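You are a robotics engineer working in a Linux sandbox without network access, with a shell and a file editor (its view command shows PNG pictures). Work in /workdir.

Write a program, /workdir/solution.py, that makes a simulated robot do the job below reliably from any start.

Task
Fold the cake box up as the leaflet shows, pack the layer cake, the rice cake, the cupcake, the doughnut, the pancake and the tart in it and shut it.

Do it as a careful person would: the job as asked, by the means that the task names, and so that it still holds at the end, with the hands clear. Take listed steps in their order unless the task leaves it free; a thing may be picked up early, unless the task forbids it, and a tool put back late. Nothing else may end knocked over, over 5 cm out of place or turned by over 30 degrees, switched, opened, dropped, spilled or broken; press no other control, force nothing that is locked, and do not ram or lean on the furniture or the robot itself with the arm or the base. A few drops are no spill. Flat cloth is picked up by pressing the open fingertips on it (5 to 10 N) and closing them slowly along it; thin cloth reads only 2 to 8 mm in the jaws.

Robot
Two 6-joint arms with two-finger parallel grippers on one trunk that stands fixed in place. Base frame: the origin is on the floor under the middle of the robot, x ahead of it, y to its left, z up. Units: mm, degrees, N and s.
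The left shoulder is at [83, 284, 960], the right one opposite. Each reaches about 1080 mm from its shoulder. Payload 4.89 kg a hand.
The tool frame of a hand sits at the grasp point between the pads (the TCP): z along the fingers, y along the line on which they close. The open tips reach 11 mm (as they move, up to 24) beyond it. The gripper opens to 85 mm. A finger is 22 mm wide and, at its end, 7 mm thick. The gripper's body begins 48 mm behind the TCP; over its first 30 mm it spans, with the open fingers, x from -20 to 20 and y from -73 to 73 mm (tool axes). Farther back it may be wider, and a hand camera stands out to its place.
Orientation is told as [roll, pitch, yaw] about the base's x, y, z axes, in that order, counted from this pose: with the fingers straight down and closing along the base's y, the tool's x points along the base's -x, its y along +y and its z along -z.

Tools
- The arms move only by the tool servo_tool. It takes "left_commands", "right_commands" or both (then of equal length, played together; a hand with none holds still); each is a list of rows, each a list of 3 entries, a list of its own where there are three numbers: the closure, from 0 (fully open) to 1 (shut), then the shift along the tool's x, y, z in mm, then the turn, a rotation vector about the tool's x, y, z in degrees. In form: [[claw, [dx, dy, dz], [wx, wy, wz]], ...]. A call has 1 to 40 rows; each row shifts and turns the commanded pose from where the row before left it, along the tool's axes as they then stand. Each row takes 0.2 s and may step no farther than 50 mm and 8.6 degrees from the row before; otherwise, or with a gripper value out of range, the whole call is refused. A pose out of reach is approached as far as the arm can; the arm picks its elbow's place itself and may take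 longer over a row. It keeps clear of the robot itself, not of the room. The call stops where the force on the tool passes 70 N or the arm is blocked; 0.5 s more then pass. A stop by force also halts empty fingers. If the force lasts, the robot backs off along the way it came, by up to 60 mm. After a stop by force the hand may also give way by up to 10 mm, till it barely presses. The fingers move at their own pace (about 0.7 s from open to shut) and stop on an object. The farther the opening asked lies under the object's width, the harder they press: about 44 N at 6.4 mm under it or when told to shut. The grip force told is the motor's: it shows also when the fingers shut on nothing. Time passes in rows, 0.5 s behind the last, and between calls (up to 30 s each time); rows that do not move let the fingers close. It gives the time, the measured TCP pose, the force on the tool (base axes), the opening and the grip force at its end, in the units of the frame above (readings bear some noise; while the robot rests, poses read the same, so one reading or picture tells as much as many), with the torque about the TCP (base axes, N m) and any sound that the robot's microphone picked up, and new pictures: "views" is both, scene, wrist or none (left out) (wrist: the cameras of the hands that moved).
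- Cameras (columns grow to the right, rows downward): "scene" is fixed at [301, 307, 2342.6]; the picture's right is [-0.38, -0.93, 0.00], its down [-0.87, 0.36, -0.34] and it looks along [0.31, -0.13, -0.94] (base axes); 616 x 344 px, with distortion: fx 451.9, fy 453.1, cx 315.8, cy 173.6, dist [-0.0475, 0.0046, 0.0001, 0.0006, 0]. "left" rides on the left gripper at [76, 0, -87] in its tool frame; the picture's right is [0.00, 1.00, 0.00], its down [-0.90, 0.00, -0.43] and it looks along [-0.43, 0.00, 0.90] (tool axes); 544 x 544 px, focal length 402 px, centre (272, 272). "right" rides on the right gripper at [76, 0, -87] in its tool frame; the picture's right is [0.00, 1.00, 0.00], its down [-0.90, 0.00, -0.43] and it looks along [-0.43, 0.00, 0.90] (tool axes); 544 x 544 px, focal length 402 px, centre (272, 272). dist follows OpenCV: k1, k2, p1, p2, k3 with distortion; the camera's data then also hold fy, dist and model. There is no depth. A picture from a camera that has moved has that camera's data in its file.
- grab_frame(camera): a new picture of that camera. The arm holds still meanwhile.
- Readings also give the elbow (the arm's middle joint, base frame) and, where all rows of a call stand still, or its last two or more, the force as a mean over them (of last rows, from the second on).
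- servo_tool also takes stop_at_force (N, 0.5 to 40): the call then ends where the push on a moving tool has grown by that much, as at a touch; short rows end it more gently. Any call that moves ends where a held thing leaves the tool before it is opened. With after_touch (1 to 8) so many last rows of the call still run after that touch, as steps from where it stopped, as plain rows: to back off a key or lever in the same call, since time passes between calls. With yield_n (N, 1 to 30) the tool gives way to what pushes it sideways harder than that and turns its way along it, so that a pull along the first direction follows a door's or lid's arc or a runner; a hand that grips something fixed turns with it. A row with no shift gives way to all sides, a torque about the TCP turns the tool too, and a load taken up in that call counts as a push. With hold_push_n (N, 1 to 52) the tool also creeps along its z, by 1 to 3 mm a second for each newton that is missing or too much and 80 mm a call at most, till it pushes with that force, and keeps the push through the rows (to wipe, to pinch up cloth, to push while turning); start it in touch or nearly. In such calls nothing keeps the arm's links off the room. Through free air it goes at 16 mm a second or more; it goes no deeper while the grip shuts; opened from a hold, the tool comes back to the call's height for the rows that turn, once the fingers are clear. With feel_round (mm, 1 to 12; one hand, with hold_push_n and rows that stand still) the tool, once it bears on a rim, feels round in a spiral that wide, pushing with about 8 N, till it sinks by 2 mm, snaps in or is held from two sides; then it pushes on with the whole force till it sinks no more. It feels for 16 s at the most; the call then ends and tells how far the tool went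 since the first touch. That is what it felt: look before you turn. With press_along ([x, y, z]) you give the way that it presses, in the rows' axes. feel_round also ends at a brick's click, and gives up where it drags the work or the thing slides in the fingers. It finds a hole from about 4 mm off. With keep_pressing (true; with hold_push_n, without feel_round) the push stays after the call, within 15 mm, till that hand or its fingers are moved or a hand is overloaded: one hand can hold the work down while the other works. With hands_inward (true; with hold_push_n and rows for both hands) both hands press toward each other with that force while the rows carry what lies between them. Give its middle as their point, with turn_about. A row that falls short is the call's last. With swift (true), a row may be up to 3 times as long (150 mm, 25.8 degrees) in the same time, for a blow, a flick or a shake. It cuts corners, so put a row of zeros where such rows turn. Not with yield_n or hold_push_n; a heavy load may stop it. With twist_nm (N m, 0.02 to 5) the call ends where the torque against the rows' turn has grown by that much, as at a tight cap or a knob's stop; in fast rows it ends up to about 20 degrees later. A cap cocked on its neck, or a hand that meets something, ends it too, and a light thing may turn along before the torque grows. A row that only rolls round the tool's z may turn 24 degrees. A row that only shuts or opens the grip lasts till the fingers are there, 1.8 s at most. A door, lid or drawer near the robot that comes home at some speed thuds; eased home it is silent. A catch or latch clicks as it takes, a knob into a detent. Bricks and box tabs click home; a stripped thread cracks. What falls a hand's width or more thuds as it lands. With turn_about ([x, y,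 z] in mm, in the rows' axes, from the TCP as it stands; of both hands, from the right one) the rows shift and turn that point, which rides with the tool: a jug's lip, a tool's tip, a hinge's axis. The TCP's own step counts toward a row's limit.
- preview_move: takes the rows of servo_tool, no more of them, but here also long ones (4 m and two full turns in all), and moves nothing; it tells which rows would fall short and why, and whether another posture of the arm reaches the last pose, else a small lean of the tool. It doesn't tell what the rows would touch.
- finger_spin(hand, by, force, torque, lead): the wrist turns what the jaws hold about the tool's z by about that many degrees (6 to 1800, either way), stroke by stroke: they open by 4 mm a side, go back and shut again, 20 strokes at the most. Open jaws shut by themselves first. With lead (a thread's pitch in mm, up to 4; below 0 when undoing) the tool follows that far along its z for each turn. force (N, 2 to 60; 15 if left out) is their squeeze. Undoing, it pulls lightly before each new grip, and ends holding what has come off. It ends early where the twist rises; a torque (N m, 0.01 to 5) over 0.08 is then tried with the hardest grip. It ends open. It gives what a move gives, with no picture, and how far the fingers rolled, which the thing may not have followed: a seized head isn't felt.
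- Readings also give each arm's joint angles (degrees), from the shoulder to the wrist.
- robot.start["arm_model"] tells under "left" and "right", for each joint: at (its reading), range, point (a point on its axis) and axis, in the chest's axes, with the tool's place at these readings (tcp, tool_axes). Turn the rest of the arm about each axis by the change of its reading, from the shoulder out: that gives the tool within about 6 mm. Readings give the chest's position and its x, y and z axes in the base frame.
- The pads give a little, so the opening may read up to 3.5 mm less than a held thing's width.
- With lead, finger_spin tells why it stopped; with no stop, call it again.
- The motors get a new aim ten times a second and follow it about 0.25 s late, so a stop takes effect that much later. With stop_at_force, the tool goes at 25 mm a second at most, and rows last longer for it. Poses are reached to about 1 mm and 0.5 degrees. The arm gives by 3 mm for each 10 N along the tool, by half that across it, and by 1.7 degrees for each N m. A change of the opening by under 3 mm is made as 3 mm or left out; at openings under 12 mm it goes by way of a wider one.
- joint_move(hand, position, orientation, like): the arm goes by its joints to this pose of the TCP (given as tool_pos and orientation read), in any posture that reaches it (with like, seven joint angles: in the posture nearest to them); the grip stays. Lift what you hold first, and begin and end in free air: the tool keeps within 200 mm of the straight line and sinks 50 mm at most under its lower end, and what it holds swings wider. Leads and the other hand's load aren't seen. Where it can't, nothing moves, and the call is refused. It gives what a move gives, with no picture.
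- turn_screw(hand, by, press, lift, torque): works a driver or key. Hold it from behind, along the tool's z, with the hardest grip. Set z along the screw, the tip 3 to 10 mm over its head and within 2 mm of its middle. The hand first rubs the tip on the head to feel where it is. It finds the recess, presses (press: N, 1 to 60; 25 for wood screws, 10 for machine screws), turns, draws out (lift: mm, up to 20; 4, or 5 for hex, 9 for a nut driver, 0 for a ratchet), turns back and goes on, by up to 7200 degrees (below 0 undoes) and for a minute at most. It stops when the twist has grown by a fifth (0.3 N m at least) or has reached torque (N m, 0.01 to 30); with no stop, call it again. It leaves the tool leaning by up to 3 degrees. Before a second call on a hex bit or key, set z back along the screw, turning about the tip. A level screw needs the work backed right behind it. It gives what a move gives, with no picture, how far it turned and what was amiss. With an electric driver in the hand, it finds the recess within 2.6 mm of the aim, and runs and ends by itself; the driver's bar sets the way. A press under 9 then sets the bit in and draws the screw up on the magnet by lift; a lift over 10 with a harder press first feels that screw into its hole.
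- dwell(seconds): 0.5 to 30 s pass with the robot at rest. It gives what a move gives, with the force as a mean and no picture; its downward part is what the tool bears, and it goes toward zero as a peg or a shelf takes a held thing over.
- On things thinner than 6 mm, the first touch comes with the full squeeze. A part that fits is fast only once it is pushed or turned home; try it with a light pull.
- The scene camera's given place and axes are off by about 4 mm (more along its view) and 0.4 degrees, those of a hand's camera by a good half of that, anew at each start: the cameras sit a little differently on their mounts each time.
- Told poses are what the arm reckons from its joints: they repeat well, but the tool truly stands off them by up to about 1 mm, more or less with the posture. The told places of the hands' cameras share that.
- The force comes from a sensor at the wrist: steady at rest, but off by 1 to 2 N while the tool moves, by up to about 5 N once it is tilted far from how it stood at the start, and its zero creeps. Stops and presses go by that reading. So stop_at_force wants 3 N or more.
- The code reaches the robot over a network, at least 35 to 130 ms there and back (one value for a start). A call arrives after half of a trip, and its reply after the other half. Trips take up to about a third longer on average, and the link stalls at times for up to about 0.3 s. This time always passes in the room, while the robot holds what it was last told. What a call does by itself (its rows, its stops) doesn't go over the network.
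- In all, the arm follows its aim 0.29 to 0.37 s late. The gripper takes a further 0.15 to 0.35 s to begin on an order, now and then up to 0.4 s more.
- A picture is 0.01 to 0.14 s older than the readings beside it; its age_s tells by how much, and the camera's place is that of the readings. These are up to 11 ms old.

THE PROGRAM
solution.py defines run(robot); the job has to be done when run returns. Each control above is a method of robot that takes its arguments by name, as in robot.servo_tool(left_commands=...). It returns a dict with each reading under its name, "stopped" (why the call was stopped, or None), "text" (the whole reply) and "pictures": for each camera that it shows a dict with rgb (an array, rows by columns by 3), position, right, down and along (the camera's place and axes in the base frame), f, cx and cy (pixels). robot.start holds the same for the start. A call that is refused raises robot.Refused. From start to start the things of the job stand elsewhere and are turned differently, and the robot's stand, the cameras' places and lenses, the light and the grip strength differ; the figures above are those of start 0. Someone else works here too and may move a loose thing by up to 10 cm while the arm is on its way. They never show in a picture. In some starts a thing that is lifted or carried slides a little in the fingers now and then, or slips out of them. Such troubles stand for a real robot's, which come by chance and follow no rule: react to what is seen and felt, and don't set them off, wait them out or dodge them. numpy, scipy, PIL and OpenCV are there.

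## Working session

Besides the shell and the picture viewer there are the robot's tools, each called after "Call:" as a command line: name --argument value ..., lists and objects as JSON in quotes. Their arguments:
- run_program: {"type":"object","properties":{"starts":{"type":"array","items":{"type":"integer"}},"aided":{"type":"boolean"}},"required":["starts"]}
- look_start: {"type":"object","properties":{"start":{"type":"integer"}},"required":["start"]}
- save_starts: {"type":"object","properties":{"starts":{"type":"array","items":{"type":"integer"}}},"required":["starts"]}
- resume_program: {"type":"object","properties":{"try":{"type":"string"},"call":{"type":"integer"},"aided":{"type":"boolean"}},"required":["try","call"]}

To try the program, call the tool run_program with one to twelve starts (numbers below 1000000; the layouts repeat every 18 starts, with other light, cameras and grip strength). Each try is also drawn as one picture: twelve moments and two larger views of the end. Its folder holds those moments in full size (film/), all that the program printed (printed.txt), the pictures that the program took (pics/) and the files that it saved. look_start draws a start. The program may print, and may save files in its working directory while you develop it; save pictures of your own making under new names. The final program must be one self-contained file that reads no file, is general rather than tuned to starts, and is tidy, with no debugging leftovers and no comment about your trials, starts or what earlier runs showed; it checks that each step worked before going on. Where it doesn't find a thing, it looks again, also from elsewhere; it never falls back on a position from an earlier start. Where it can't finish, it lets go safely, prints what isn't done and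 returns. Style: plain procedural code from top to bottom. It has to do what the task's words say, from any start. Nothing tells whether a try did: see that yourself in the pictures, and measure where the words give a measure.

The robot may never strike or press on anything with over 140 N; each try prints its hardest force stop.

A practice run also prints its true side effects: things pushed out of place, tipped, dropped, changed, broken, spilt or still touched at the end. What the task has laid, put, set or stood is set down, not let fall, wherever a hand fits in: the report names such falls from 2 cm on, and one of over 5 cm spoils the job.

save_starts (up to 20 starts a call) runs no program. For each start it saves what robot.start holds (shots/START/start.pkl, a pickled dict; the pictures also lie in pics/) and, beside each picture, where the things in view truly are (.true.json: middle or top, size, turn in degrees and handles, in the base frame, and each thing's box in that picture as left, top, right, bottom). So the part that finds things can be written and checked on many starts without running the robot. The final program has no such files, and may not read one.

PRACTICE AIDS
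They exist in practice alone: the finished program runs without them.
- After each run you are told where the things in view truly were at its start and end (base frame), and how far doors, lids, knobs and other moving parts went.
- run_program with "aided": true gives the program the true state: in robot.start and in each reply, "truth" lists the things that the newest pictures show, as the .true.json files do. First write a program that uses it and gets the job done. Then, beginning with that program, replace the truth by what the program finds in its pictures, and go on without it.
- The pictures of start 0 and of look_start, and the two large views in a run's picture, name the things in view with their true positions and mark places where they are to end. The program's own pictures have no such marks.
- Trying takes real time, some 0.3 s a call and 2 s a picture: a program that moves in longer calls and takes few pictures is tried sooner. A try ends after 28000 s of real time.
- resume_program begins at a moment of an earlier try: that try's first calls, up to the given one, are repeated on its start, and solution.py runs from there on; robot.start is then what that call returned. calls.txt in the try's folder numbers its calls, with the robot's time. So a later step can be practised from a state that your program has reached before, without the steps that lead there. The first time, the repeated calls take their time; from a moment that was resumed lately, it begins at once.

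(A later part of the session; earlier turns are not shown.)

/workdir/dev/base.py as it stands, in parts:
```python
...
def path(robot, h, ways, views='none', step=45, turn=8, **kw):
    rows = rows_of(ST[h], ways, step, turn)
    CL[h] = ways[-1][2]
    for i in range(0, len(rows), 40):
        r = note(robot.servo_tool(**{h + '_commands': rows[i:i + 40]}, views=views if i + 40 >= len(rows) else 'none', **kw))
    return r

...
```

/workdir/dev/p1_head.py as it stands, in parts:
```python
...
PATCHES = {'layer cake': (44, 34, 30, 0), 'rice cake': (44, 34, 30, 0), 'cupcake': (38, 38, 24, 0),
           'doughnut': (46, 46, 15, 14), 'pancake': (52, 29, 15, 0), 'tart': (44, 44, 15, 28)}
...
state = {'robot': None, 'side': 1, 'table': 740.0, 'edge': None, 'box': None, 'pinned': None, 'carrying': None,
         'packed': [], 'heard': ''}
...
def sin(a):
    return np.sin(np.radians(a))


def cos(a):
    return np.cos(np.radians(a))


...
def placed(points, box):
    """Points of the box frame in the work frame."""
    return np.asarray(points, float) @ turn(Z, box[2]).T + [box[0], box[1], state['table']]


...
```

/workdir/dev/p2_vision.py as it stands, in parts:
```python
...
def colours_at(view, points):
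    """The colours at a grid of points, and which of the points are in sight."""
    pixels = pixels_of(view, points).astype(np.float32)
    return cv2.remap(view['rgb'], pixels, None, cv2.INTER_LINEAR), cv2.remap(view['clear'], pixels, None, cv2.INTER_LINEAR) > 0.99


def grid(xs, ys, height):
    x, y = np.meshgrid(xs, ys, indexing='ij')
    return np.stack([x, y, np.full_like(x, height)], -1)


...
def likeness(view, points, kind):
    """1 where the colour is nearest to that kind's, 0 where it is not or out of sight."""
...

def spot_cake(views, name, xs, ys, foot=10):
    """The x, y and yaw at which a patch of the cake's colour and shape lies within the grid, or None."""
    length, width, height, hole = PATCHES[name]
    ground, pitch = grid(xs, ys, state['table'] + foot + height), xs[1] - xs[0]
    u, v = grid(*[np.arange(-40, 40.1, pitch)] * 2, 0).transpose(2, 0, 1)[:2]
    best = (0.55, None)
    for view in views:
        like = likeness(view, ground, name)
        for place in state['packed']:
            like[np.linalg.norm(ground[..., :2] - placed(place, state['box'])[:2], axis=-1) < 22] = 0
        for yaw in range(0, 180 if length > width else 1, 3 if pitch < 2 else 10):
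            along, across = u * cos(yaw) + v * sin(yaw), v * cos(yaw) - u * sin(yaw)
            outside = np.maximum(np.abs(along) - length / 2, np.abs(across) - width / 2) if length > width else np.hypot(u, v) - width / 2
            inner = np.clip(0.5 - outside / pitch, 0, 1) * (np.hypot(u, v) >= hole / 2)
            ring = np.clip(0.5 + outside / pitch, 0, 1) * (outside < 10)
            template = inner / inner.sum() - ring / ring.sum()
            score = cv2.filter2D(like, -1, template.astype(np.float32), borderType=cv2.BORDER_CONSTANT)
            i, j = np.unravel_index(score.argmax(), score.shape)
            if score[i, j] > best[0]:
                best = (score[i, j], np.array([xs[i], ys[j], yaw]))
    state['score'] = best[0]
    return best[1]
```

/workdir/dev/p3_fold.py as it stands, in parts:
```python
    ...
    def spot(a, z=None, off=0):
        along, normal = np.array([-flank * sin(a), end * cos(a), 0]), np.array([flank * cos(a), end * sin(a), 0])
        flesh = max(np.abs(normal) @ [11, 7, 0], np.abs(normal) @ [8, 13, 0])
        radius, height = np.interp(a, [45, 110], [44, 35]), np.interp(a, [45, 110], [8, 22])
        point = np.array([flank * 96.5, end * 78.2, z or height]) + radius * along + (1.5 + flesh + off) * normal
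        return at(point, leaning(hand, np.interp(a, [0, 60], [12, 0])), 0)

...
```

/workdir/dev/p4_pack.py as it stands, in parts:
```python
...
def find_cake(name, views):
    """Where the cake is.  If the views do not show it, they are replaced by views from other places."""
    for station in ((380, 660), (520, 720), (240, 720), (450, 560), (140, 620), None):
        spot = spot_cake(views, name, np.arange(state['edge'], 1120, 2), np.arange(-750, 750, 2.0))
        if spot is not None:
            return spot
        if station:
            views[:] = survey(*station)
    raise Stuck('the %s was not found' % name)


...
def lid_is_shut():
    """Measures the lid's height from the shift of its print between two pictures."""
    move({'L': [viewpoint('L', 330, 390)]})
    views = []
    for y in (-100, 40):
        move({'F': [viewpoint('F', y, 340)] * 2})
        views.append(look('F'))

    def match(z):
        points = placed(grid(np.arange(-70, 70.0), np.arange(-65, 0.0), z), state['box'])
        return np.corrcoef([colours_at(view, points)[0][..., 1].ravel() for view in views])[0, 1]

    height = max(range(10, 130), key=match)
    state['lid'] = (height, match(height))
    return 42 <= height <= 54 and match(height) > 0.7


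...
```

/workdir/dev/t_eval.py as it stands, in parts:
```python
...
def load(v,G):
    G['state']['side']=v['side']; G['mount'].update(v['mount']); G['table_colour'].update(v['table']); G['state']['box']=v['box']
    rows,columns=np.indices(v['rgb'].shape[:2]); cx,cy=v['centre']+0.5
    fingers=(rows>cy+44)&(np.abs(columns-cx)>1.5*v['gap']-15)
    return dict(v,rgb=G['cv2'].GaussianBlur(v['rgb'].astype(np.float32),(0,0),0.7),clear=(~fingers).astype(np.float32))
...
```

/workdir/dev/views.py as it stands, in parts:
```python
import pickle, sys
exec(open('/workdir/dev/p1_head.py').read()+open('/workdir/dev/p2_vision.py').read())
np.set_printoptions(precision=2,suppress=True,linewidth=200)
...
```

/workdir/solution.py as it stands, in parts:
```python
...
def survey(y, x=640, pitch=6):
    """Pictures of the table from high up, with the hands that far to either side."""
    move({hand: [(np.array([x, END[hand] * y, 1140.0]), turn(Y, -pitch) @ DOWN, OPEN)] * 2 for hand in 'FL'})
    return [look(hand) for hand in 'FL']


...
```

View /tmp/show.png

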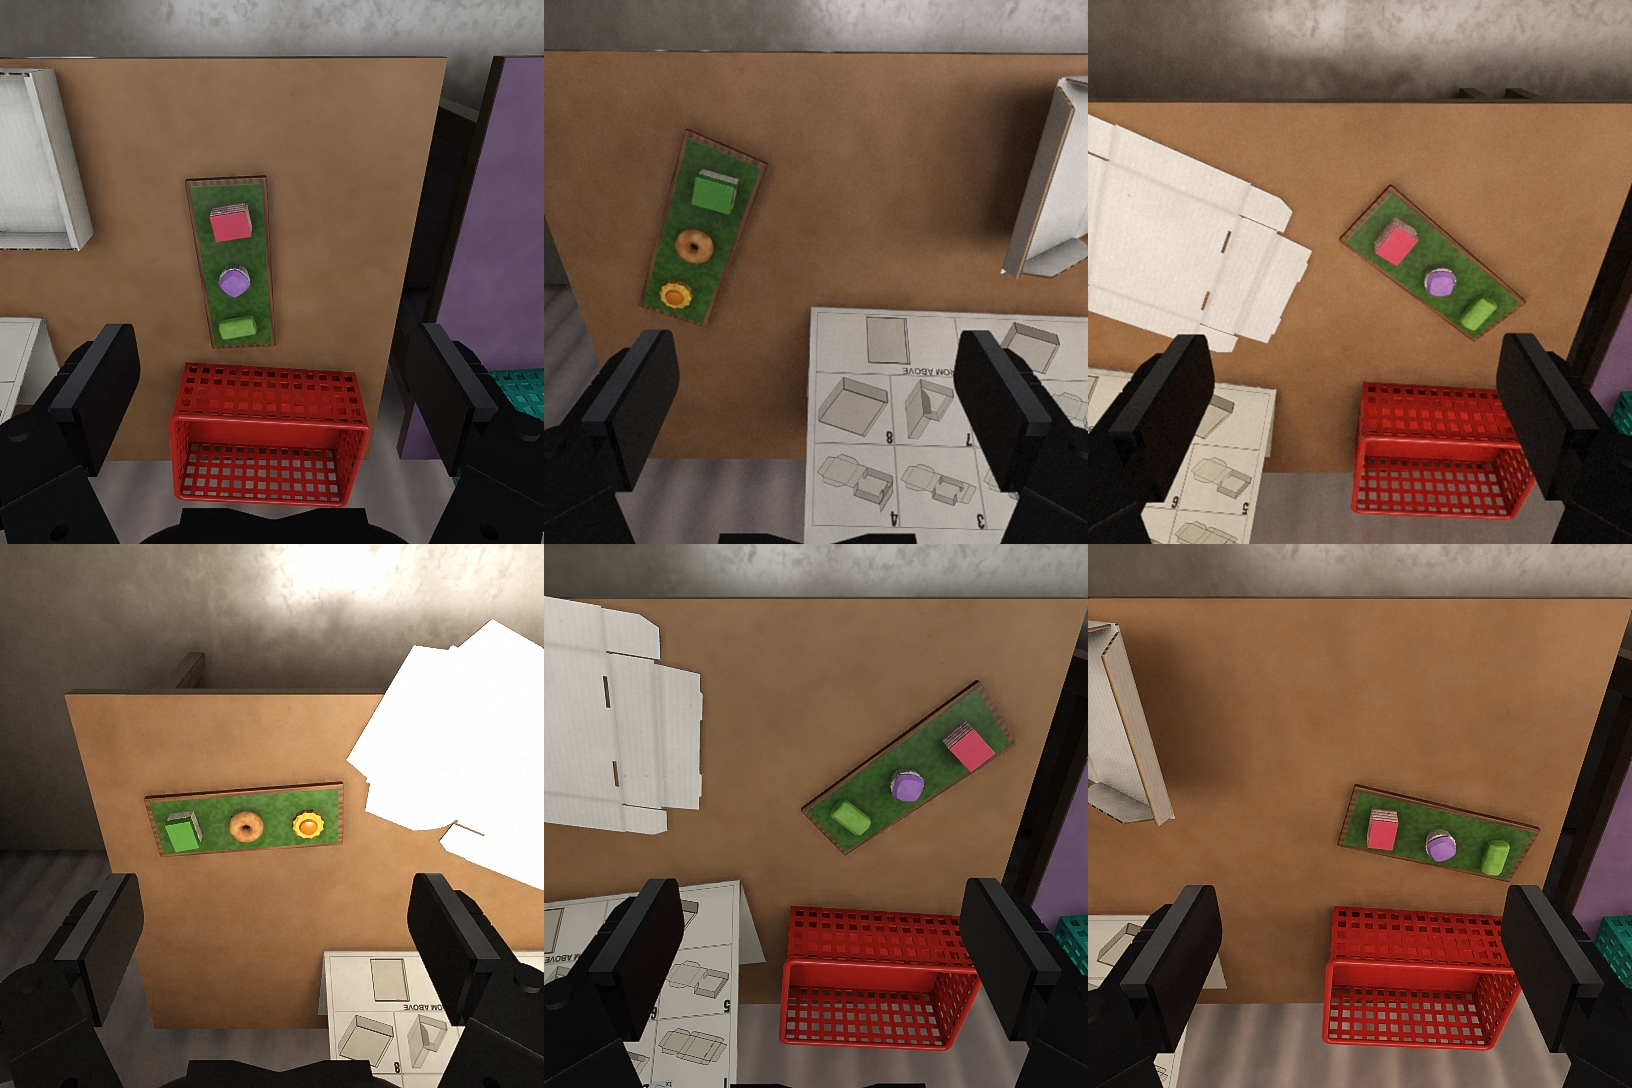

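```bash
cd /workdir; cat > dev/t_eval2.py <<'EOF'
import pickle, glob, sys, numpy as np, cv2
from multiprocessing import Pool
sys.path.insert(0,'/workdir/dev')
from t_eval import src, load
def sharp(G,w,name,spot,foot):
    length,width,height,hole=G['PATCHES'][name]
    xs=np.arange(-45,46.)
    g=G['grid'](spot[0]+xs,spot[1]+xs,740+foot+height)
    col,clear=G['colours_at'](w,g)
    L=np.log(col+8)
    L=cv2.GaussianBlur(L,(0,0),0.8)
    e=cv2.morphologyEx(L,cv2.MORPH_GRADIENT,np.ones((5,5))).max(-1)
    u,v=G['grid'](xs,xs,0).transpose(2,0,1)[:2]; yaw=spot[2]
    along,across=u*G['cos'](yaw)+v*G['sin'](yaw),v*G['cos'](yaw)-u*G['sin'](yaw)
    outside=np.maximum(np.abs(along)-length/2,np.abs(across)-width/2) if length>width else np.hypot(u,v)-width/2
    rim=np.abs(outside)<1.5
    return [float(np.clip((e[rim]-a)/(b-a),0,1).mean()) for a,b in ((0.1,0.2),(0.15,0.3),(0.2,0.4))]
def job(path):
    G={}; exec(src,G); G['cv2'].setNumThreads(1)
    V=pickle.load(open(path,'rb')); out=[]
    for i,v in enumerate(V):
        if 'close_in' not in v['by']: continue
        w=load(v,G)
        c=G['points_of'](w,np.array([272.,230]),np.array(770.))
        for name in ('rice cake','pancake'):
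            t=v['truth'].get(name)
            if not t: continue
            p=np.array(t['centre'][:2])*[1,v['side']]
            foot=3 if t['centre'][2]<760.5-(4 if name=='pancake' else 0) else 10
            r=G['spot_cake']([w],name,c[0]+np.arange(-130,131),c[1]+np.arange(-130,131),foot=foot)
            if r is None: continue
            sc=float(G['state']['score'])
            out.append((path.split('/')[-2],i,name,float(np.linalg.norm(r[:2]-p)),sc,sharp(G,w,name,r,foot),round(float(v['position'][2]))))
    return out
if __name__=='__main__':
    paths=[p for p in sorted(glob.glob('/workdir/runs/*/views.pkl')) if p.split('/')[-2][:3] in ('051','054','056','058')]
    with Pool(2) as P: R=sum(P.map(job,paths),[])
    pickle.dump(R,open('/tmp/eval2.pkl','wb'))
    for name in ('rice cake','pancake'):
        for tag,sel in (('true',lambda r:r[3]<12),('false',lambda r:r[3]>=12)):
            rs=[r for r in R if r[2]==name and sel(r)]
            if not rs: continue
            A=np.array([[r[4]]+r[5] for r in rs])
            print(name,tag,len(rs)); print(np.round(np.percentile(A,[0,5,25,50,75,95,100],axis=0).T,2))
EOF
time python3 dev/t_eval2.py
```

```text
rice cake true 79
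[[0.59 0.68 0.82 0.93 0.95 0.96 0.96]
 [0.77 0.82 0.98 1.   1.   1.   1.  ]
 [0.71 0.76 0.92 0.99 1.   1.   1.  ]
 [0.65 0.69 0.81 0.96 0.99 1.   1.  ]]
rice cake false 40
[[0.55 0.56 0.59 0.63 0.67 0.72 0.74]
 [0.01 0.14 0.32 0.51 0.56 0.72 0.76]
 [0.01 0.07 0.25 0.35 0.42 0.62 0.71]
 [0.01 0.03 0.13 0.22 0.34 0.55 0.68]]
pancake true 133
[[0.58 0.78 0.89 0.93 0.94 0.95 0.96]
 [0.64 0.9  0.98 0.99 0.99 1.   1.  ]
 [0.56 0.84 0.94 0.97 0.98 0.99 1.  ]
 [0.5  0.68 0.84 0.92 0.96 0.98 0.99]]
pancake false 2
[[0.61 0.61 0.62 0.62 0.62 0.62 0.62]
 [0.67 0.67 0.67 0.67 0.67 0.67 0.67]
 [0.62 0.62 0.62 0.62 0.62 0.63 0.63]
 [0.59 0.59 0.59 0.59 0.59 0.6  0.6 ]]
real	1m46.965s
user	3m14.433s
sys	0m2.103s
```

```bash
cd /workdir; cp -r dev dev_058 2>/dev/null; python3 - <<'EOF'
p='dev/p2_vision.py'; s=open(p).read()
a=s.index('def spot_cake')
s=s[:a]+'''def contours(view, points, pitch):
    """1 where a sharp step in colour runs close by.  A cake has such an outline, and glare has none."""
    logs = cv2.GaussianBlur(np.log(colours_at(view, points)[0] + 8), (0, 0), 0.8 / pitch)
    span = cv2.morphologyEx(logs, cv2.MORPH_GRADIENT, np.ones((5, 5) if pitch < 2 else (3, 3))).max(-1)
    return np.clip(span / 0.15 - 1, 0, 1)


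def spot_cake(views, name, xs, ys, foot=10, least=0.45):
    """The x, y and yaw at which a patch of the cake's colour and shape lies within the grid, or None."""
    length, width, height, hole = PATCHES[name]
    ground, pitch = grid(xs, ys, state['table'] + foot + height), xs[1] - xs[0]
    u, v = grid(*[np.arange(-40, 40.1, pitch)] * 2, 0).transpose(2, 0, 1)[:2]
    match = lambda picture, template: cv2.filter2D(picture, -1, template.astype(np.float32), borderType=cv2.BORDER_CONSTANT)
    best = (least, None)
    for view in views:
        like, sharp = likeness(view, ground, name), contours(view, ground, pitch)
        for place in state['packed']:
            like[np.linalg.norm(ground[..., :2] - placed(place, state['box'])[:2], axis=-1) < 22] = 0
        for yaw in range(0, 180 if length > width else 1, 3 if pitch < 2 else 10):
            along, across = u * cos(yaw) + v * sin(yaw), v * cos(yaw) - u * sin(yaw)
            outside = np.maximum(np.abs(along) - length / 2, np.abs(across) - width / 2) if length > width else np.hypot(u, v) - width / 2
            inner = np.clip(0.5 - outside / pitch, 0, 1) * (np.hypot(u, v) >= hole / 2)
            ring, rim = np.clip(0.5 + outside / pitch, 0, 1) * (outside < 10), np.abs(outside) < 1.5
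            score = match(like, inner / inner.sum() - ring / ring.sum()) - 0.4 * (1 - match(sharp, rim / rim.sum()))
            i, j = np.unravel_index(score.argmax(), score.shape)
            if score[i, j] > best[0]:
                best = (score[i, j], np.array([xs[i], ys[j], yaw]))
    state['score'] = best[0]
    return best[1]
'''
open(p,'w').write(s)
EOF
cat > dev/t_eval2.py <<'EOF'
import pickle, glob, sys, numpy as np, cv2
from multiprocessing import Pool
sys.path.insert(0,'/workdir/dev')
from t_eval import src, load
def job(path):
    G={}; exec(src,G); G['cv2'].setNumThreads(1)
    V=pickle.load(open(path,'rb')); out=[]
    for i,v in enumerate(V):
        if 'close_in' not in v['by'] and v['by'][-1]!='pack_cake': continue
        w=load(v,G)
        c=G['points_of'](w,np.array([272.,230]),np.array(770.))
        for name in G['CAKES']:
            t=v['truth'].get(name)
            if not t: continue
            p=np.array(t['centre'][:2])*[1,v['side']]
            foot=3 if np.abs(G['in_box'](np.array([*p,0]))[:2]).max()<90 else 10
            px=G['pixels_of'](w,np.array([*p,775.]))
            vis=bool((np.abs(px-[272,230])<[90,130]).all())
            if not vis and name not in ('rice cake',): continue
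            r=G['spot_cake']([w],name,c[0]+np.arange(-130,131),c[1]+np.arange(-130,131),foot=foot)
            sc=float(G['state']['score'])
            out.append((path.split('/')[-2],i,name,None if r is None else float(np.linalg.norm(r[:2]-p)),sc,vis,foot,round(float(v['position'][2]))))
    return out
if __name__=='__main__':
    paths=[p for p in sorted(glob.glob('/workdir/runs/*/views.pkl')) if p.split('/')[-2][:3] in ('054','056','058')]
    with Pool(2) as P: R=sum(P.map(job,paths),[])
    pickle.dump(R,open('/tmp/eval2.pkl','wb'))
    for name in sorted({r[2] for r in R}):
        for foot in (10,3):
          for low in (0,1):
            rs=[r for r in R if r[2]==name and r[6]==foot and (r[7]<960)==low]
            tp=[r for r in rs if r[3] is not None and r[3]<12 and r[5]]
            if not tp: continue
            print(name,foot,'low' if low else 'high',len(tp),'score',np.round(np.percentile([r[4] for r in tp],[0,10,50]),2),'err',np.round(np.percentile([r[3] for r in tp],[50,90,100]),1),
              'FP',[(r[0][2:],r[1],round(r[4],2)) for r in rs if r[3] is not None and r[3]>=12],'miss',[(r[0][2:],r[1]) for r in rs if r[3] is None and r[5]])
EOF
time python3 dev/t_eval2.py; time python3 dev/t_eval.py
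```

```text
cupcake 10 high 43 score [0.51 0.88 0.91] err [1.4 2.4 2.8] FP [] miss [('8_start39', 66)]
cupcake 10 low 26 score [0.8  0.84 0.9 ] err [1.4 2.3 3.9] FP [] miss []
cupcake 3 high 55 score [0.9  0.91 0.92] err [1.2 1.9 2.1] FP [] miss []
doughnut 10 high 29 score [0.9  0.93 0.94] err [1.3 1.8 2.3] FP [] miss []
doughnut 10 low 28 score [0.57 0.69 0.89] err [1.8 2.9 3.2] FP [] miss []
doughnut 3 high 47 score [0.82 0.86 0.9 ] err [1.1 1.8 2.5] FP [] miss []
layer cake 10 high 31 score [0.94 0.96 0.96] err [1.2 1.9 2.6] FP [] miss []
layer cake 10 low 30 score [0.68 0.9  0.93] err [1.3 2.8 5.6] FP [] miss []
layer cake 3 high 55 score [0.78 0.94 0.95] err [1.2 1.8 2.1] FP [] miss []
pancake 10 high 38 score [0.78 0.87 0.92] err [1.3 2.2 2.9] FP [] miss []
pancake 10 low 26 score [0.54 0.83 0.91] err [1.7 3.7 4.7] FP [] miss []
pancake 3 high 27 score [0.68 0.74 0.81] err [1.5 2.  2.7] FP [] miss [('8_start49', 70)]
rice cake 10 high 39 score [0.62 0.92 0.94] err [1.1 1.8 3.1] FP [('8_start39', 38, 0.46), ('8_start39', 58, 0.5), ('8_start39', 70, 0.45), ('8_start39', 71, 0.46), ('8_start39', 74, 0.47), ('8_start39', 80, 0.45), ('8_start39', 82, 0.45), ('8_start39', 89, 0.46), ('8_start39', 93, 0.49)] miss []
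rice cake 10 low 22 score [0.46 0.52 0.81] err [ 1.8  4.9 10.3] FP [] miss [('6_start11', 48), ('6_start17', 44), ('8_start40', 47), ('8_start41', 44), ('8_start44', 44), ('8_start46', 44), ('8_start49', 48), ('8_start62', 44)]
rice cake 3 high 54 score [0.62 0.84 0.92] err [1.  1.6 3.4] FP [('4_start18', 65, 0.54), ('4_start22', 68, 0.54), ('4_start27', 48, 0.54), ('4_start27', 65, 0.56), ('4_start6', 69, 0.5), ('6_start0', 65, 0.53), ('6_start11', 53, 0.49), ('6_start11', 70, 0.57), ('6_start14', 65, 0.52), ('6_start15', 65, 0.5), ('6_start16', 65, 0.6), ('6_start17', 66, 0.51), ('8_start38', 66, 0.58), ('8_start40', 69, 0.59), ('8_start46', 66, 0.59), ('8_start48', 65, 0.58), ('8_start56', 65, 0.61)] miss []
rice cake 3 low 1 score [0.82 0.82 0.82] err [0.8 0.8 0.8] FP [] miss []
tart 10 high 39 score [0.74 0.8  0.84] err [1.3 2.4 4.1] FP [] miss []
tart 10 low 27 score [0.49 0.58 0.78] err [2.  3.2 4.4] FP [] miss []
tart 3 high 27 score [0.67 0.68 0.71] err [1.4 2.3 3.1] FP [] miss []
cupcake 101 [0.45 0.55 0.8  0.85 0.86 0.86 0.86 0.86] 0.89 
  FP [] 
  miss []
doughnut 92 [0.5  0.5  0.77 0.78 0.78 0.8  0.81 0.81] 0.87 
  FP [] 
  miss []
layer cake 98 [0.83 0.84 0.86 0.86 0.86 0.87 0.87 0.87] 0.9 
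  FP [] 
  miss []
pancake 91 [0.45 0.45 0.47 0.48 0.5  0.51 0.51 0.52] 0.81 
  FP [] 
  miss [('049_start6', 82), ('049_start6', 86), ('049_start6', 88), ('049_start6', 96), ('049_start6', 100), ('049_start6', 102), ('049_start6', 110), ('049_start6', 114), ('049_start6', 116)]
rice cake 85 [0.47 0.67 0.69 0.7  0.71 0.72 0.72 0.73] 0.84 
  FP [('058_start40', 8, 0.48, np.False_), ('058_start48', 34, 0.45, np.False_)] 
  miss [('049_start2', 62), ('049_start2', 66), ('049_start2', 67)]
tart 99 [0.63 0.71 0.74 0.75 0.75 0.76 0.77 0.78] 0.86 
  FP [] 
  miss []
real	2m52.421s
user	4m59.692s
sys	0m1.328s

real	3m5.143s
user	5m46.425s
sys	0m9.622s
```

```bash
cd /workdir; python3 - <<'EOF'
p='dev/p2_vision.py'; s=open(p).read()
s=s.replace("foot=10, least=0.45)","foot=10, least=0.5)").replace("    state['score'] = best[0]\n","    state['score'] = best[0]  # DEBUG\n")
open(p,'w').write(s)
p='dev/p4_pack.py'; s=open(p).read()
s=s.replace("""If the views do not show it, they are replaced by views from other places.""","""Views from other places are added to those given, till one shows it plainly.""")
s=s.replace("np.arange(-750, 750, 2.0))\n        if spot is not None:","np.arange(-750, 750, 2.0), least=0.65 if station else 0.5)\n        if spot is not None:")
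s=s.replace("views[:] = survey(*station)","views += survey(*station)")
s=s.replace("    state['lid'] = (height, match(height))\n","    state['lid'] = (height, match(height))  # DEBUG\n")
open(p,'w').write(s)
EOF
cat > dev/mk.sh <<'EOF'
#!/bin/bash
# mk.sh [extra files...] : builds solution.py from the parts; without extras the lines tagged DEBUG are left out
cd /workdir
if [ $# -eq 0 ]; then cat dev/p[0-9]_*.py | grep -v '# DEBUG$' > solution.py; else cat dev/p[0-9]_*.py "$@" > solution.py; fi
(cd /tmp; python3 -c "exec(open(\"/workdir/solution.py\").read())") && wc -l solution.py
EOF
sed -n 1,16p dev/p4_pack.py; ls runs/058_start39 runs/058_start40; head -c 1500 runs/058_start40/calls.txt; grep -c "seen" runs/05[468]*/trace.txt | tr '\n' ' '; echo; grep -H "set_down.*False\|pick.*None\|holding.*False" runs/05[468]*/trace.txt
```

```text
# ---------------------------------------------------------------- packing

def find_cake(name, views):
    """Where the cake is.  Views from other places are added to those given, till one shows it plainly."""
    for station in ((380, 660), (520, 720), (240, 720), (450, 560), (140, 620), None):
        spot = spot_cake(views, name, np.arange(state['edge'], 1120, 2), np.arange(-750, 750, 2.0), least=0.65 if station else 0.5)
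        if spot is not None:
            return spot
        if station:
            views += survey(*station)
    raise Stuck('the %s was not found' % name)


def plan_rows(spots):
runs/058_start39:
calls.txt
film
film.png
log.txt
pics
printed.txt
solution.py
states.txt
trace.txt
views.pkl

runs/058_start40:
calls.txt
film
film.png
log.txt
pics
printed.txt
solution.py
states.txt
trace.txt
views.pkl
1 1.9 s servo_tool
2 2.0 s grab_frame
3 2.0 s grab_frame
4 3.7 s dwell
5 6.4 s servo_tool
6 6.4 s grab_frame
7 6.5 s grab_frame
8 11.4 s servo_tool
9 11.5 s grab_frame
10 11.6 s grab_frame
11 14.5 s servo_tool
12 14.5 s grab_frame
13 14.6 s grab_frame
14 17.8 s servo_tool
15 19.7 s servo_tool
16 22.1 s servo_tool
17 23.8 s servo_tool
18 26.3 s servo_tool
19 26.4 s grab_frame
20 26.4 s grab_frame
21 28.8 s servo_tool
22 28.9 s grab_frame
23 28.9 s grab_frame
24 31.5 s servo_tool
25 33.3 s servo_tool
26 35.1 s servo_tool
27 38.4 s servo_tool
28 40.0 s servo_tool
29 42.1 s servo_tool
30 42.1 s grab_frame
31 42.2 s grab_frame
32 43.4 s servo_tool
33 43.4 s grab_frame
34 43.5 s grab_frame
35 47.0 s servo_tool
36 50.3 s servo_tool
37 52.2 s servo_tool
38 52.3 s grab_frame
39 55.7 s servo_tool
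40 57.9 s servo_tool
41 60.2 s servo_tool
42 64.7 s servo_tool
43 65.8 s servo_tool
44 72.2 s servo_tool
45 82.7 s dwell
46 84.8 s servo_tool
47 86.2 s dwell
48 88.9 s servo_tool
49 90.8 s servo_tool
50 92.3 s servo_tool
51 96.8 s servo_tool
52 98.0 s servo_tool
53 104.3 s servo_tool
54 114.8 s dwell
55 117.0 s servo_tool
56 118.3 s dwell
57 121.9 s servo_tool
58 125.4 s servo_tool
59 127.4 s dwell
60 129.7 s servo_tool
61 131.1 s dwell
62 135.2 s servo_tool
63 138.7 s servo_tool
64 140.7 s dwell
65 143.1 s servo_tool
66 144.4 s dwell
67 145.8 s servo_tool
68 148.1 s servo_tool
69 151.6 s servo_tool
70 151.6 s grab_frame
71 151.7 s grab_frame
72 156.2 s servo_tool
73 159.4 s servo_tool
74 161.runs/054_start18/trace.txt:18 runs/054_start19/trace.txt:22 runs/054_start21/trace.txt:25 runs/054_start22/trace.txt:18 runs/054_start23/trace.txt:21 runs/054_start27/trace.txt:18 runs/054_start6/trace.txt:19 runs/054_start8/trace.txt:18 runs/056_start0/trace.txt:18 runs/056_start1/trace.txt:18 runs/056_start11/trace.txt:19 runs/056_start14/trace.txt:18 runs/056_start15/trace.txt:18 runs/056_start16/trace.txt:18 runs/056_start17/trace.txt:19 runs/056_start9/trace.txt:21 runs/058_start38/trace.txt:19 runs/058_start39/trace.txt:40 runs/058_start40/trace.txt:19 runs/058_start41/trace.txt:19 runs/058_start42/trace.txt:19 runs/058_start43/trace.txt:18 runs/058_start44/trace.txt:21 runs/058_start46/trace.txt:19 runs/058_start48/trace.txt:18 runs/058_start49/trace.txt:19 runs/058_start56/trace.txt:18 runs/058_start62/trace.txt:19 
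runs/054_start18/trace.txt:holding #307 False sq0.0 gap27.5
runs/054_start19/trace.txt:holding #240 False sq0.1 gap32.0
runs/054_start19/trace.txt:pick #240 rice cake L None gap32.0 sq0.1
runs/054_start21/trace.txt:holding #237 False sq0.0 gap31.6
runs/054_start21/trace.txt:set_down #237 False [ -29.  -186.9   78. ]
runs/054_start21/trace.txt:holding #240 False sq0.0 gap31.6
runs/054_start21/trace.txt:holding #263 False sq0.0 gap31.6
runs/054_start21/trace.txt:pick #263 layer cake F None gap31.6 sq0.0
runs/054_start23/trace.txt:holding #313 False sq0.0 gap44.5
runs/054_start23/trace.txt:pick #313 doughnut F None gap44.5 sq0.0
runs/056_start0/trace.txt:holding #217 False sq0.1 gap32.8
runs/056_start0/trace.txt:holding #232 False sq0.2 gap31.0
runs/056_start1/trace.txt:holding #272 False sq0.1 gap40.7
runs/056_start14/trace.txt:holding #225 False sq0.0 gap32.3
runs/056_start14/trace.txt:holding #322 False sq0.0 gap28.5
runs/056_start15/trace.txt:holding #313 False sq0.1 gap28.4
runs/056_start15/trace.txt:holding #319 False sq0.1 gap27.5
runs/056_start16/trace.txt:holding #308 False sq0.1 gap28.1
runs/056_start16/trace.txt:holding #313 False sq0.0 gap27.1
runs/058_start49/trace.txt:holding #335 False sq0.0 gap42.9
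```

```bash
cd /workdir; dev/mk.sh dev/debug.py
```

```text
1203 solution.py
```

Call:
run_program --starts '[39,63,64,65,66,67,68,69,70,71,72,73]' --aided true

```text
start 39: the program ran to its end; ended at 849 s after 406 calls; force stops 0; side effects: none; picture: runs/059_start39/film.png
truly, at the start (base frame, mm): cake box middle [738.0, -48.0, 741.0], turned 176.0 degrees; layer cake middle [772.0, 440.0, 765.0], turned -129.0 degrees; cake box inside top [738.0, -50.0, 743.0], turned 176.0 degrees; rice cake middle [963.0, -575.0, 765.0], turned 41.0 degrees; cupcake middle [828.0, 376.0, 767.0], turned -141.0 degrees; doughnut middle [918.0, -502.0, 760.0], turned 29.0 degrees; pancake middle [885.0, 312.0, 761.0], turned -126.0 degrees; tart middle [874.0, -430.0, 761.0], turned 44.0 degrees; cake box lid flap middle [717.0, -349.0, 741.0], turned to 0.0 degrees (shut 90.0, open 0.0); cake box right front ear middle [625.0, 68.0, 741.0], turned to -0.0 degrees (shut 90.0, open 0.0); cake box right lid wing middle [614.0, -249.0, 741.0], turned to 0.0 degrees (shut 90.0, open 0.0); cake box inner wall middle [749.0, 112.0, 741.0], turned to 0.0 degrees (shut 90.0, open 0.0); cake box lid middle [724.0, -254.0, 741.0], turned to 0.0 degrees (shut 90.0, open 0.0); cake box wall top middle [747.0, 85.0, 741.0], turned to -0.0 degrees (shut 90.0, open 0.0); cake box front wall middle [745.0, 58.0, 741.0], turned to -0.0 degrees (shut 90.0, open 0.0); cake box left lid wing middle [834.0, -264.0, 741.0], turned to 0.0 degrees (shut 90.0, open 0.0)
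truly, at the end (base frame, mm): cake box middle [707.0, 55.0, 741.0], turned 179.0 degrees; cake box inside top [707.0, 53.0, 743.0], turned 179.0 degrees; cake box lid middle [707.0, 48.0, 787.0], turned to 94.4 degrees (shut 90.0, open 0.0); cake box back wall middle [706.0, -27.0, 766.0], turned to 87.5 degrees (shut 90.0, open 0.0); cake box wall top middle [709.0, 134.0, 789.0], turned to 94.3 degrees (shut 90.0, open 0.0); cake box right lid wing middle [618.0, 53.0, 768.0], turned to 98.5 degrees (shut 90.0, open 0.0); cake box left lid wing middle [796.0, 49.0, 768.0], turned to 99.0 degrees (shut 90.0, open 0.0); cake box right side middle [611.0, 57.0, 766.0], turned to 90.1 degrees (shut 90.0, open 0.0); cake box left side middle [804.0, 53.0, 766.0], turned to 89.7 degrees (shut 90.0, open 0.0); cake box lid flap middle [709.0, 125.0, 765.0], turned to 85.2 degrees (shut 90.0, open 0.0); cake box inner wall middle [709.0, 130.0, 765.0], turned to 84.8 degrees (shut 90.0, open 0.0); cake box front wall middle [709.0, 137.0, 766.0], turned to 89.4 degrees (shut 90.0, open 0.0); cake box right front ear middle [642.0, 135.0, 765.0], turned to 89.6 degrees (shut 90.0, open 0.0); leaf board middle [918.0, -503.0, 745.0], turned 34.0 degrees
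truly, parts that move: cake box lid flap turns from 90 (shut) to 0 (open) degrees: 0 at the start, 0 to 105.8 on the way, 85.2 at the end; cake box right front ear turns from 90 (shut) to 0 (open) degrees: -0 at the start, -37.2 to 158.2 on the way, 89.6 at the end; cake box right lid wing turns from 90 (shut) to 0 (open) degrees: 0 at the start, 0 to 168.5 on the way, 98.5 at the end; cake box inner wall turns from 90 (shut) to 0 (open) degrees: 0 at the start, 0 to 109.8 on the way, 84.8 at the end; cake box lid turns from 90 (shut) to 0 (open) degrees: 0 at the start, -1.2 to 94.4 on the way, 94.4 at the end; cake box wall top turns from 90 (shut) to 0 (open) degrees: -0 at the start, -0 to 97.6 on the way, 94.3 at the end; cake box front wall turns from 90 (shut) to 0 (open) degrees: -0 at the start, -0 to 90.5 on the way, 89.4 at the end; cake box left lid wing turns from 90 (shut) to 0 (open) degrees: 0 at the start, 0 to 169.4 on the way, 99 at the end
The box is folded, packed and shut.

start 63: the program ran to its end; ended at 898 s after 429 calls; force stops 0; side effects: none; picture: runs/059_start63/film.png
truly, at the start (base frame, mm): cake box middle [801.0, 7.0, 741.0], turned 158.0 degrees; layer cake middle [928.0, 481.0, 765.0], turned 126.0 degrees; cake box inside top [800.0, 5.0, 743.0], turned 158.0 degrees; rice cake middle [860.0, -359.0, 765.0], turned 149.0 degrees; cupcake middle [851.0, 443.0, 767.0], turned 114.0 degrees; doughnut middle [804.0, -424.0, 760.0], turned 137.0 degrees; pancake middle [775.0, 405.0, 761.0], turned 129.0 degrees; tart middle [748.0, -488.0, 761.0], turned 152.0 degrees; cake box right front ear middle [729.0, 151.0, 741.0], turned to -0.0 degrees (shut 90.0, open 0.0); cake box lid flap middle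 [689.0, -274.0, 741.0], turned to 0.0 degrees (shut 90.0, open 0.0); cake box lid middle [724.0, -185.0, 741.0], turned to 0.0 degrees (shut 90.0, open 0.0); cake box right lid wing middle [620.0, -146.0, 741.0], turned to 0.0 degrees (shut 90.0, open 0.0); leaf board middle [851.0, 443.0, 745.0], turned 119.0 degrees; cake box inner wall middle [860.0, 156.0, 741.0], turned to 0.0 degrees (shut 90.0, open 0.0); cake box wall top middle [850.0, 131.0, 741.0], turned to -0.0 degrees (shut 90.0, open 0.0); cake box front wall middle [840.0, 105.0, 741.0], turned to -0.0 degrees (shut 90.0, open 0.0)
truly, at the end (base frame, mm): cake box middle [708.0, 48.0, 741.0], turned 178.0 degrees; cake box inside top [708.0, 46.0, 743.0], turned 178.0 degrees; cake box lid middle [708.0, 41.0, 787.0], turned to 94.2 degrees (shut 90.0, open 0.0); cake box back wall middle [706.0, -35.0, 766.0], turned to 87.5 degrees (shut 90.0, open 0.0); cake box wall top middle [710.0, 126.0, 789.0], turned to 94.7 degrees (shut 90.0, open 0.0); cake box right lid wing middle [619.0, 46.0, 769.0], turned to 100.3 degrees (shut 90.0, open 0.0); cake box left lid wing middle [797.0, 41.0, 769.0], turned to 100.2 degrees (shut 90.0, open 0.0); cake box right side middle [612.0, 50.0, 766.0], turned to 90.0 degrees (shut 90.0, open 0.0); cake box left side middle [805.0, 45.0, 766.0], turned to 89.8 degrees (shut 90.0, open 0.0); cake box lid flap middle [710.0, 118.0, 765.0], turned to 85.4 degrees (shut 90.0, open 0.0); cake box inner wall middle [710.0, 122.0, 765.0], turned to 84.5 degrees (shut 90.0, open 0.0); cake box front wall middle [710.0, 130.0, 766.0], turned to 89.4 degrees (shut 90.0, open 0.0); cake box right front ear middle [643.0, 128.0, 766.0], turned to 89.6 degrees (shut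 90.0, open 0.0); leaf board middle [804.0, -424.0, 745.0], turned 142.0 degrees; box leaflet middle [1079.0, -51.0, 873.0], turned -92.0 degrees
truly, parts that move: cake box right front ear turns from 90 (shut) to 0 (open) degrees: -0 at the start, -36.1 to 157.8 on the way, 89.6 at the end; cake box lid flap turns from 90 (shut) to 0 (open) degrees: 0 at the start, 0 to 104.3 on the way, 85.4 at the end; cake box lid turns from 90 (shut) to 0 (open) degrees: 0 at the start, -1.3 to 94.2 on the way, 94.2 at the end; cake box right lid wing turns from 90 (shut) to 0 (open) degrees: 0 at the start, -0.2 to 171 on the way, 100.3 at the end; cake box inner wall turns from 90 (shut) to 0 (open) degrees: 0 at the start, 0 to 107.3 on the way, 84.5 at the end; cake box wall top turns from 90 (shut) to 0 (open) degrees: -0 at the start, -0 to 98.1 on the way, 94.7 at the end; cake box front wall turns from 90 (shut) to 0 (open) degrees: -0 at the start, -0 to 90.5 on the way, 89.4 at the end; cake box right back ear turns from 90 (shut) to 0 (open) degrees: 0 at the start, -36.1 to 160.3 on the way, 89.4 at the end
The box is folded, packed and shut.

start 64: the program ran to its end; ended at 873 s after 410 calls; force stops 0; side effects: none; picture: runs/059_start64/film.png
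truly, at the start (base frame, mm): cake box middle [794.0, 93.0, 741.0], turned 23.0 degrees; layer cake middle [949.0, 456.0, 765.0], turned 67.0 degrees; cake box inside top [794.0, 95.0, 743.0], turned 23.0 degrees; rice cake middle [774.0, -281.0, 765.0], turned -84.0 degrees; cupcake middle [878.0, 502.0, 767.0], turned 55.0 degrees; doughnut middle [859.0, -287.0, 760.0], turned -96.0 degrees; pancake middle [806.0, 548.0, 761.0], turned 70.0 degrees; tart middle [943.0, -293.0, 761.0], turned -81.0 degrees; cake box left front ear middle [726.0, -53.0, 741.0], turned to -0.0 degrees (shut 90.0, open 0.0); cake box left side middle [683.0, 46.0, 741.0], turned to 0.0 degrees (shut 90.0, open 0.0); cake box wall top middle [846.0, -29.0, 741.0], turned to -0.0 degrees (shut 90.0, open 0.0); cake box front wall middle [836.0, -4.0, 741.0], turned to -0.0 degrees (shut 90.0, open 0.0); cake box inner wall middle [857.0, -54.0, 741.0], turned to -0.0 degrees (shut 90.0, open 0.0); cake box left back ear middle [642.0, 143.0, 741.0], turned to 0.0 degrees (shut 90.0, open 0.0); leaf board middle [859.0, -287.0, 745.0], turned -91.0 degrees; cake box back wall middle [753.0, 191.0, 741.0], turned to -0.0 degrees (shut 90.0, open 0.0)
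truly, at the end (base frame, mm): cake box middle [757.0, -29.0, 741.0], turned 1.0 degrees; layer cake middle [704.0, 5.0, 758.0], turned 1.0 degrees; cake box inside top [757.0, -27.0, 743.0], turned 1.0 degrees; rice cake middle [704.0, -61.0, 758.0], turned 1.0 degrees; cupcake middle [754.0, 9.0, 760.0], turned 49.0 degrees; doughnut middle [757.0, -53.0, 753.0], turned -107.0 degrees; pancake middle [805.0, 9.0, 754.0], turned 1.0 degrees; tart middle [812.0, -54.0, 754.0], turned -88.0 degrees; cake box lid middle [757.0, -22.0, 787.0], turned to 94.5 degrees (shut 90.0, open 0.0); cake box back wall middle [756.0, 54.0, 766.0], turned to 87.5 degrees (shut 90.0, open 0.0); cake box wall top middle [758.0, -108.0, 789.0], turned to 93.9 degrees (shut 90.0, open 0.0); cake box left back ear middle [686.0, 48.0, 765.0], turned to 89.4 degrees (shut 90.0, open 0.0); cake box right back ear middle [825.0, 50.0, 766.0], turned to 89.4 degrees (shut 90.0, open 0.0); cake box left lid wing middle [668.0, -26.0, 768.0], turned to 98.8 degrees (shut 90.0, open 0.0); cake box right lid wing middle [846.0, -23.0, 768.0], turned to 97.9 degrees (shut 90.0, open 0.0); cake box left side middle [660.0, -31.0, 766.0], turned to 90.1 degrees (shut 90.0, open 0.0)
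truly, parts that move: cake box left front ear turns from 90 (shut) to 0 (open) degrees: -0 at the start, -37.1 to 156.5 on the way, 89.6 at the end; cake box left side turns from 90 (shut) to 0 (open) degrees: 0 at the start, 0 to 148.7 on the way, 90.1 at the end; cake box wall top turns from 90 (shut) to 0 (open) degrees: -0 at the start, -0 to 98 on the way, 93.9 at the end; cake box front wall turns from 90 (shut) to 0 (open) degrees: -0 at the start, -0 to 90.5 on the way, 89.4 at the end; cake box inner wall turns from 90 (shut) to 0 (open) degrees: -0 at the start, -0 to 109.3 on the way, 85.3 at the end; cake box left back ear turns from 90 (shut) to 0 (open) degrees: 0 at the start, -37 to 162.4 on the way, 89.4 at the end; cake box back wall turns from 90 (shut) to 0 (open) degrees: -0 at the start, -0 to 90.7 on the way, 87.5 at the end; cake box left lid wing turns from 90 (shut) to 0 (open) degrees: 0 at the start, -0.6 to 168.8 on the way, 98.8 at the end
The box is folded, packed and shut.

start 65: the program ran to its end; ended at 846 s after 396 calls; force stops 0; side effects: none; picture: runs/059_start65/film.png
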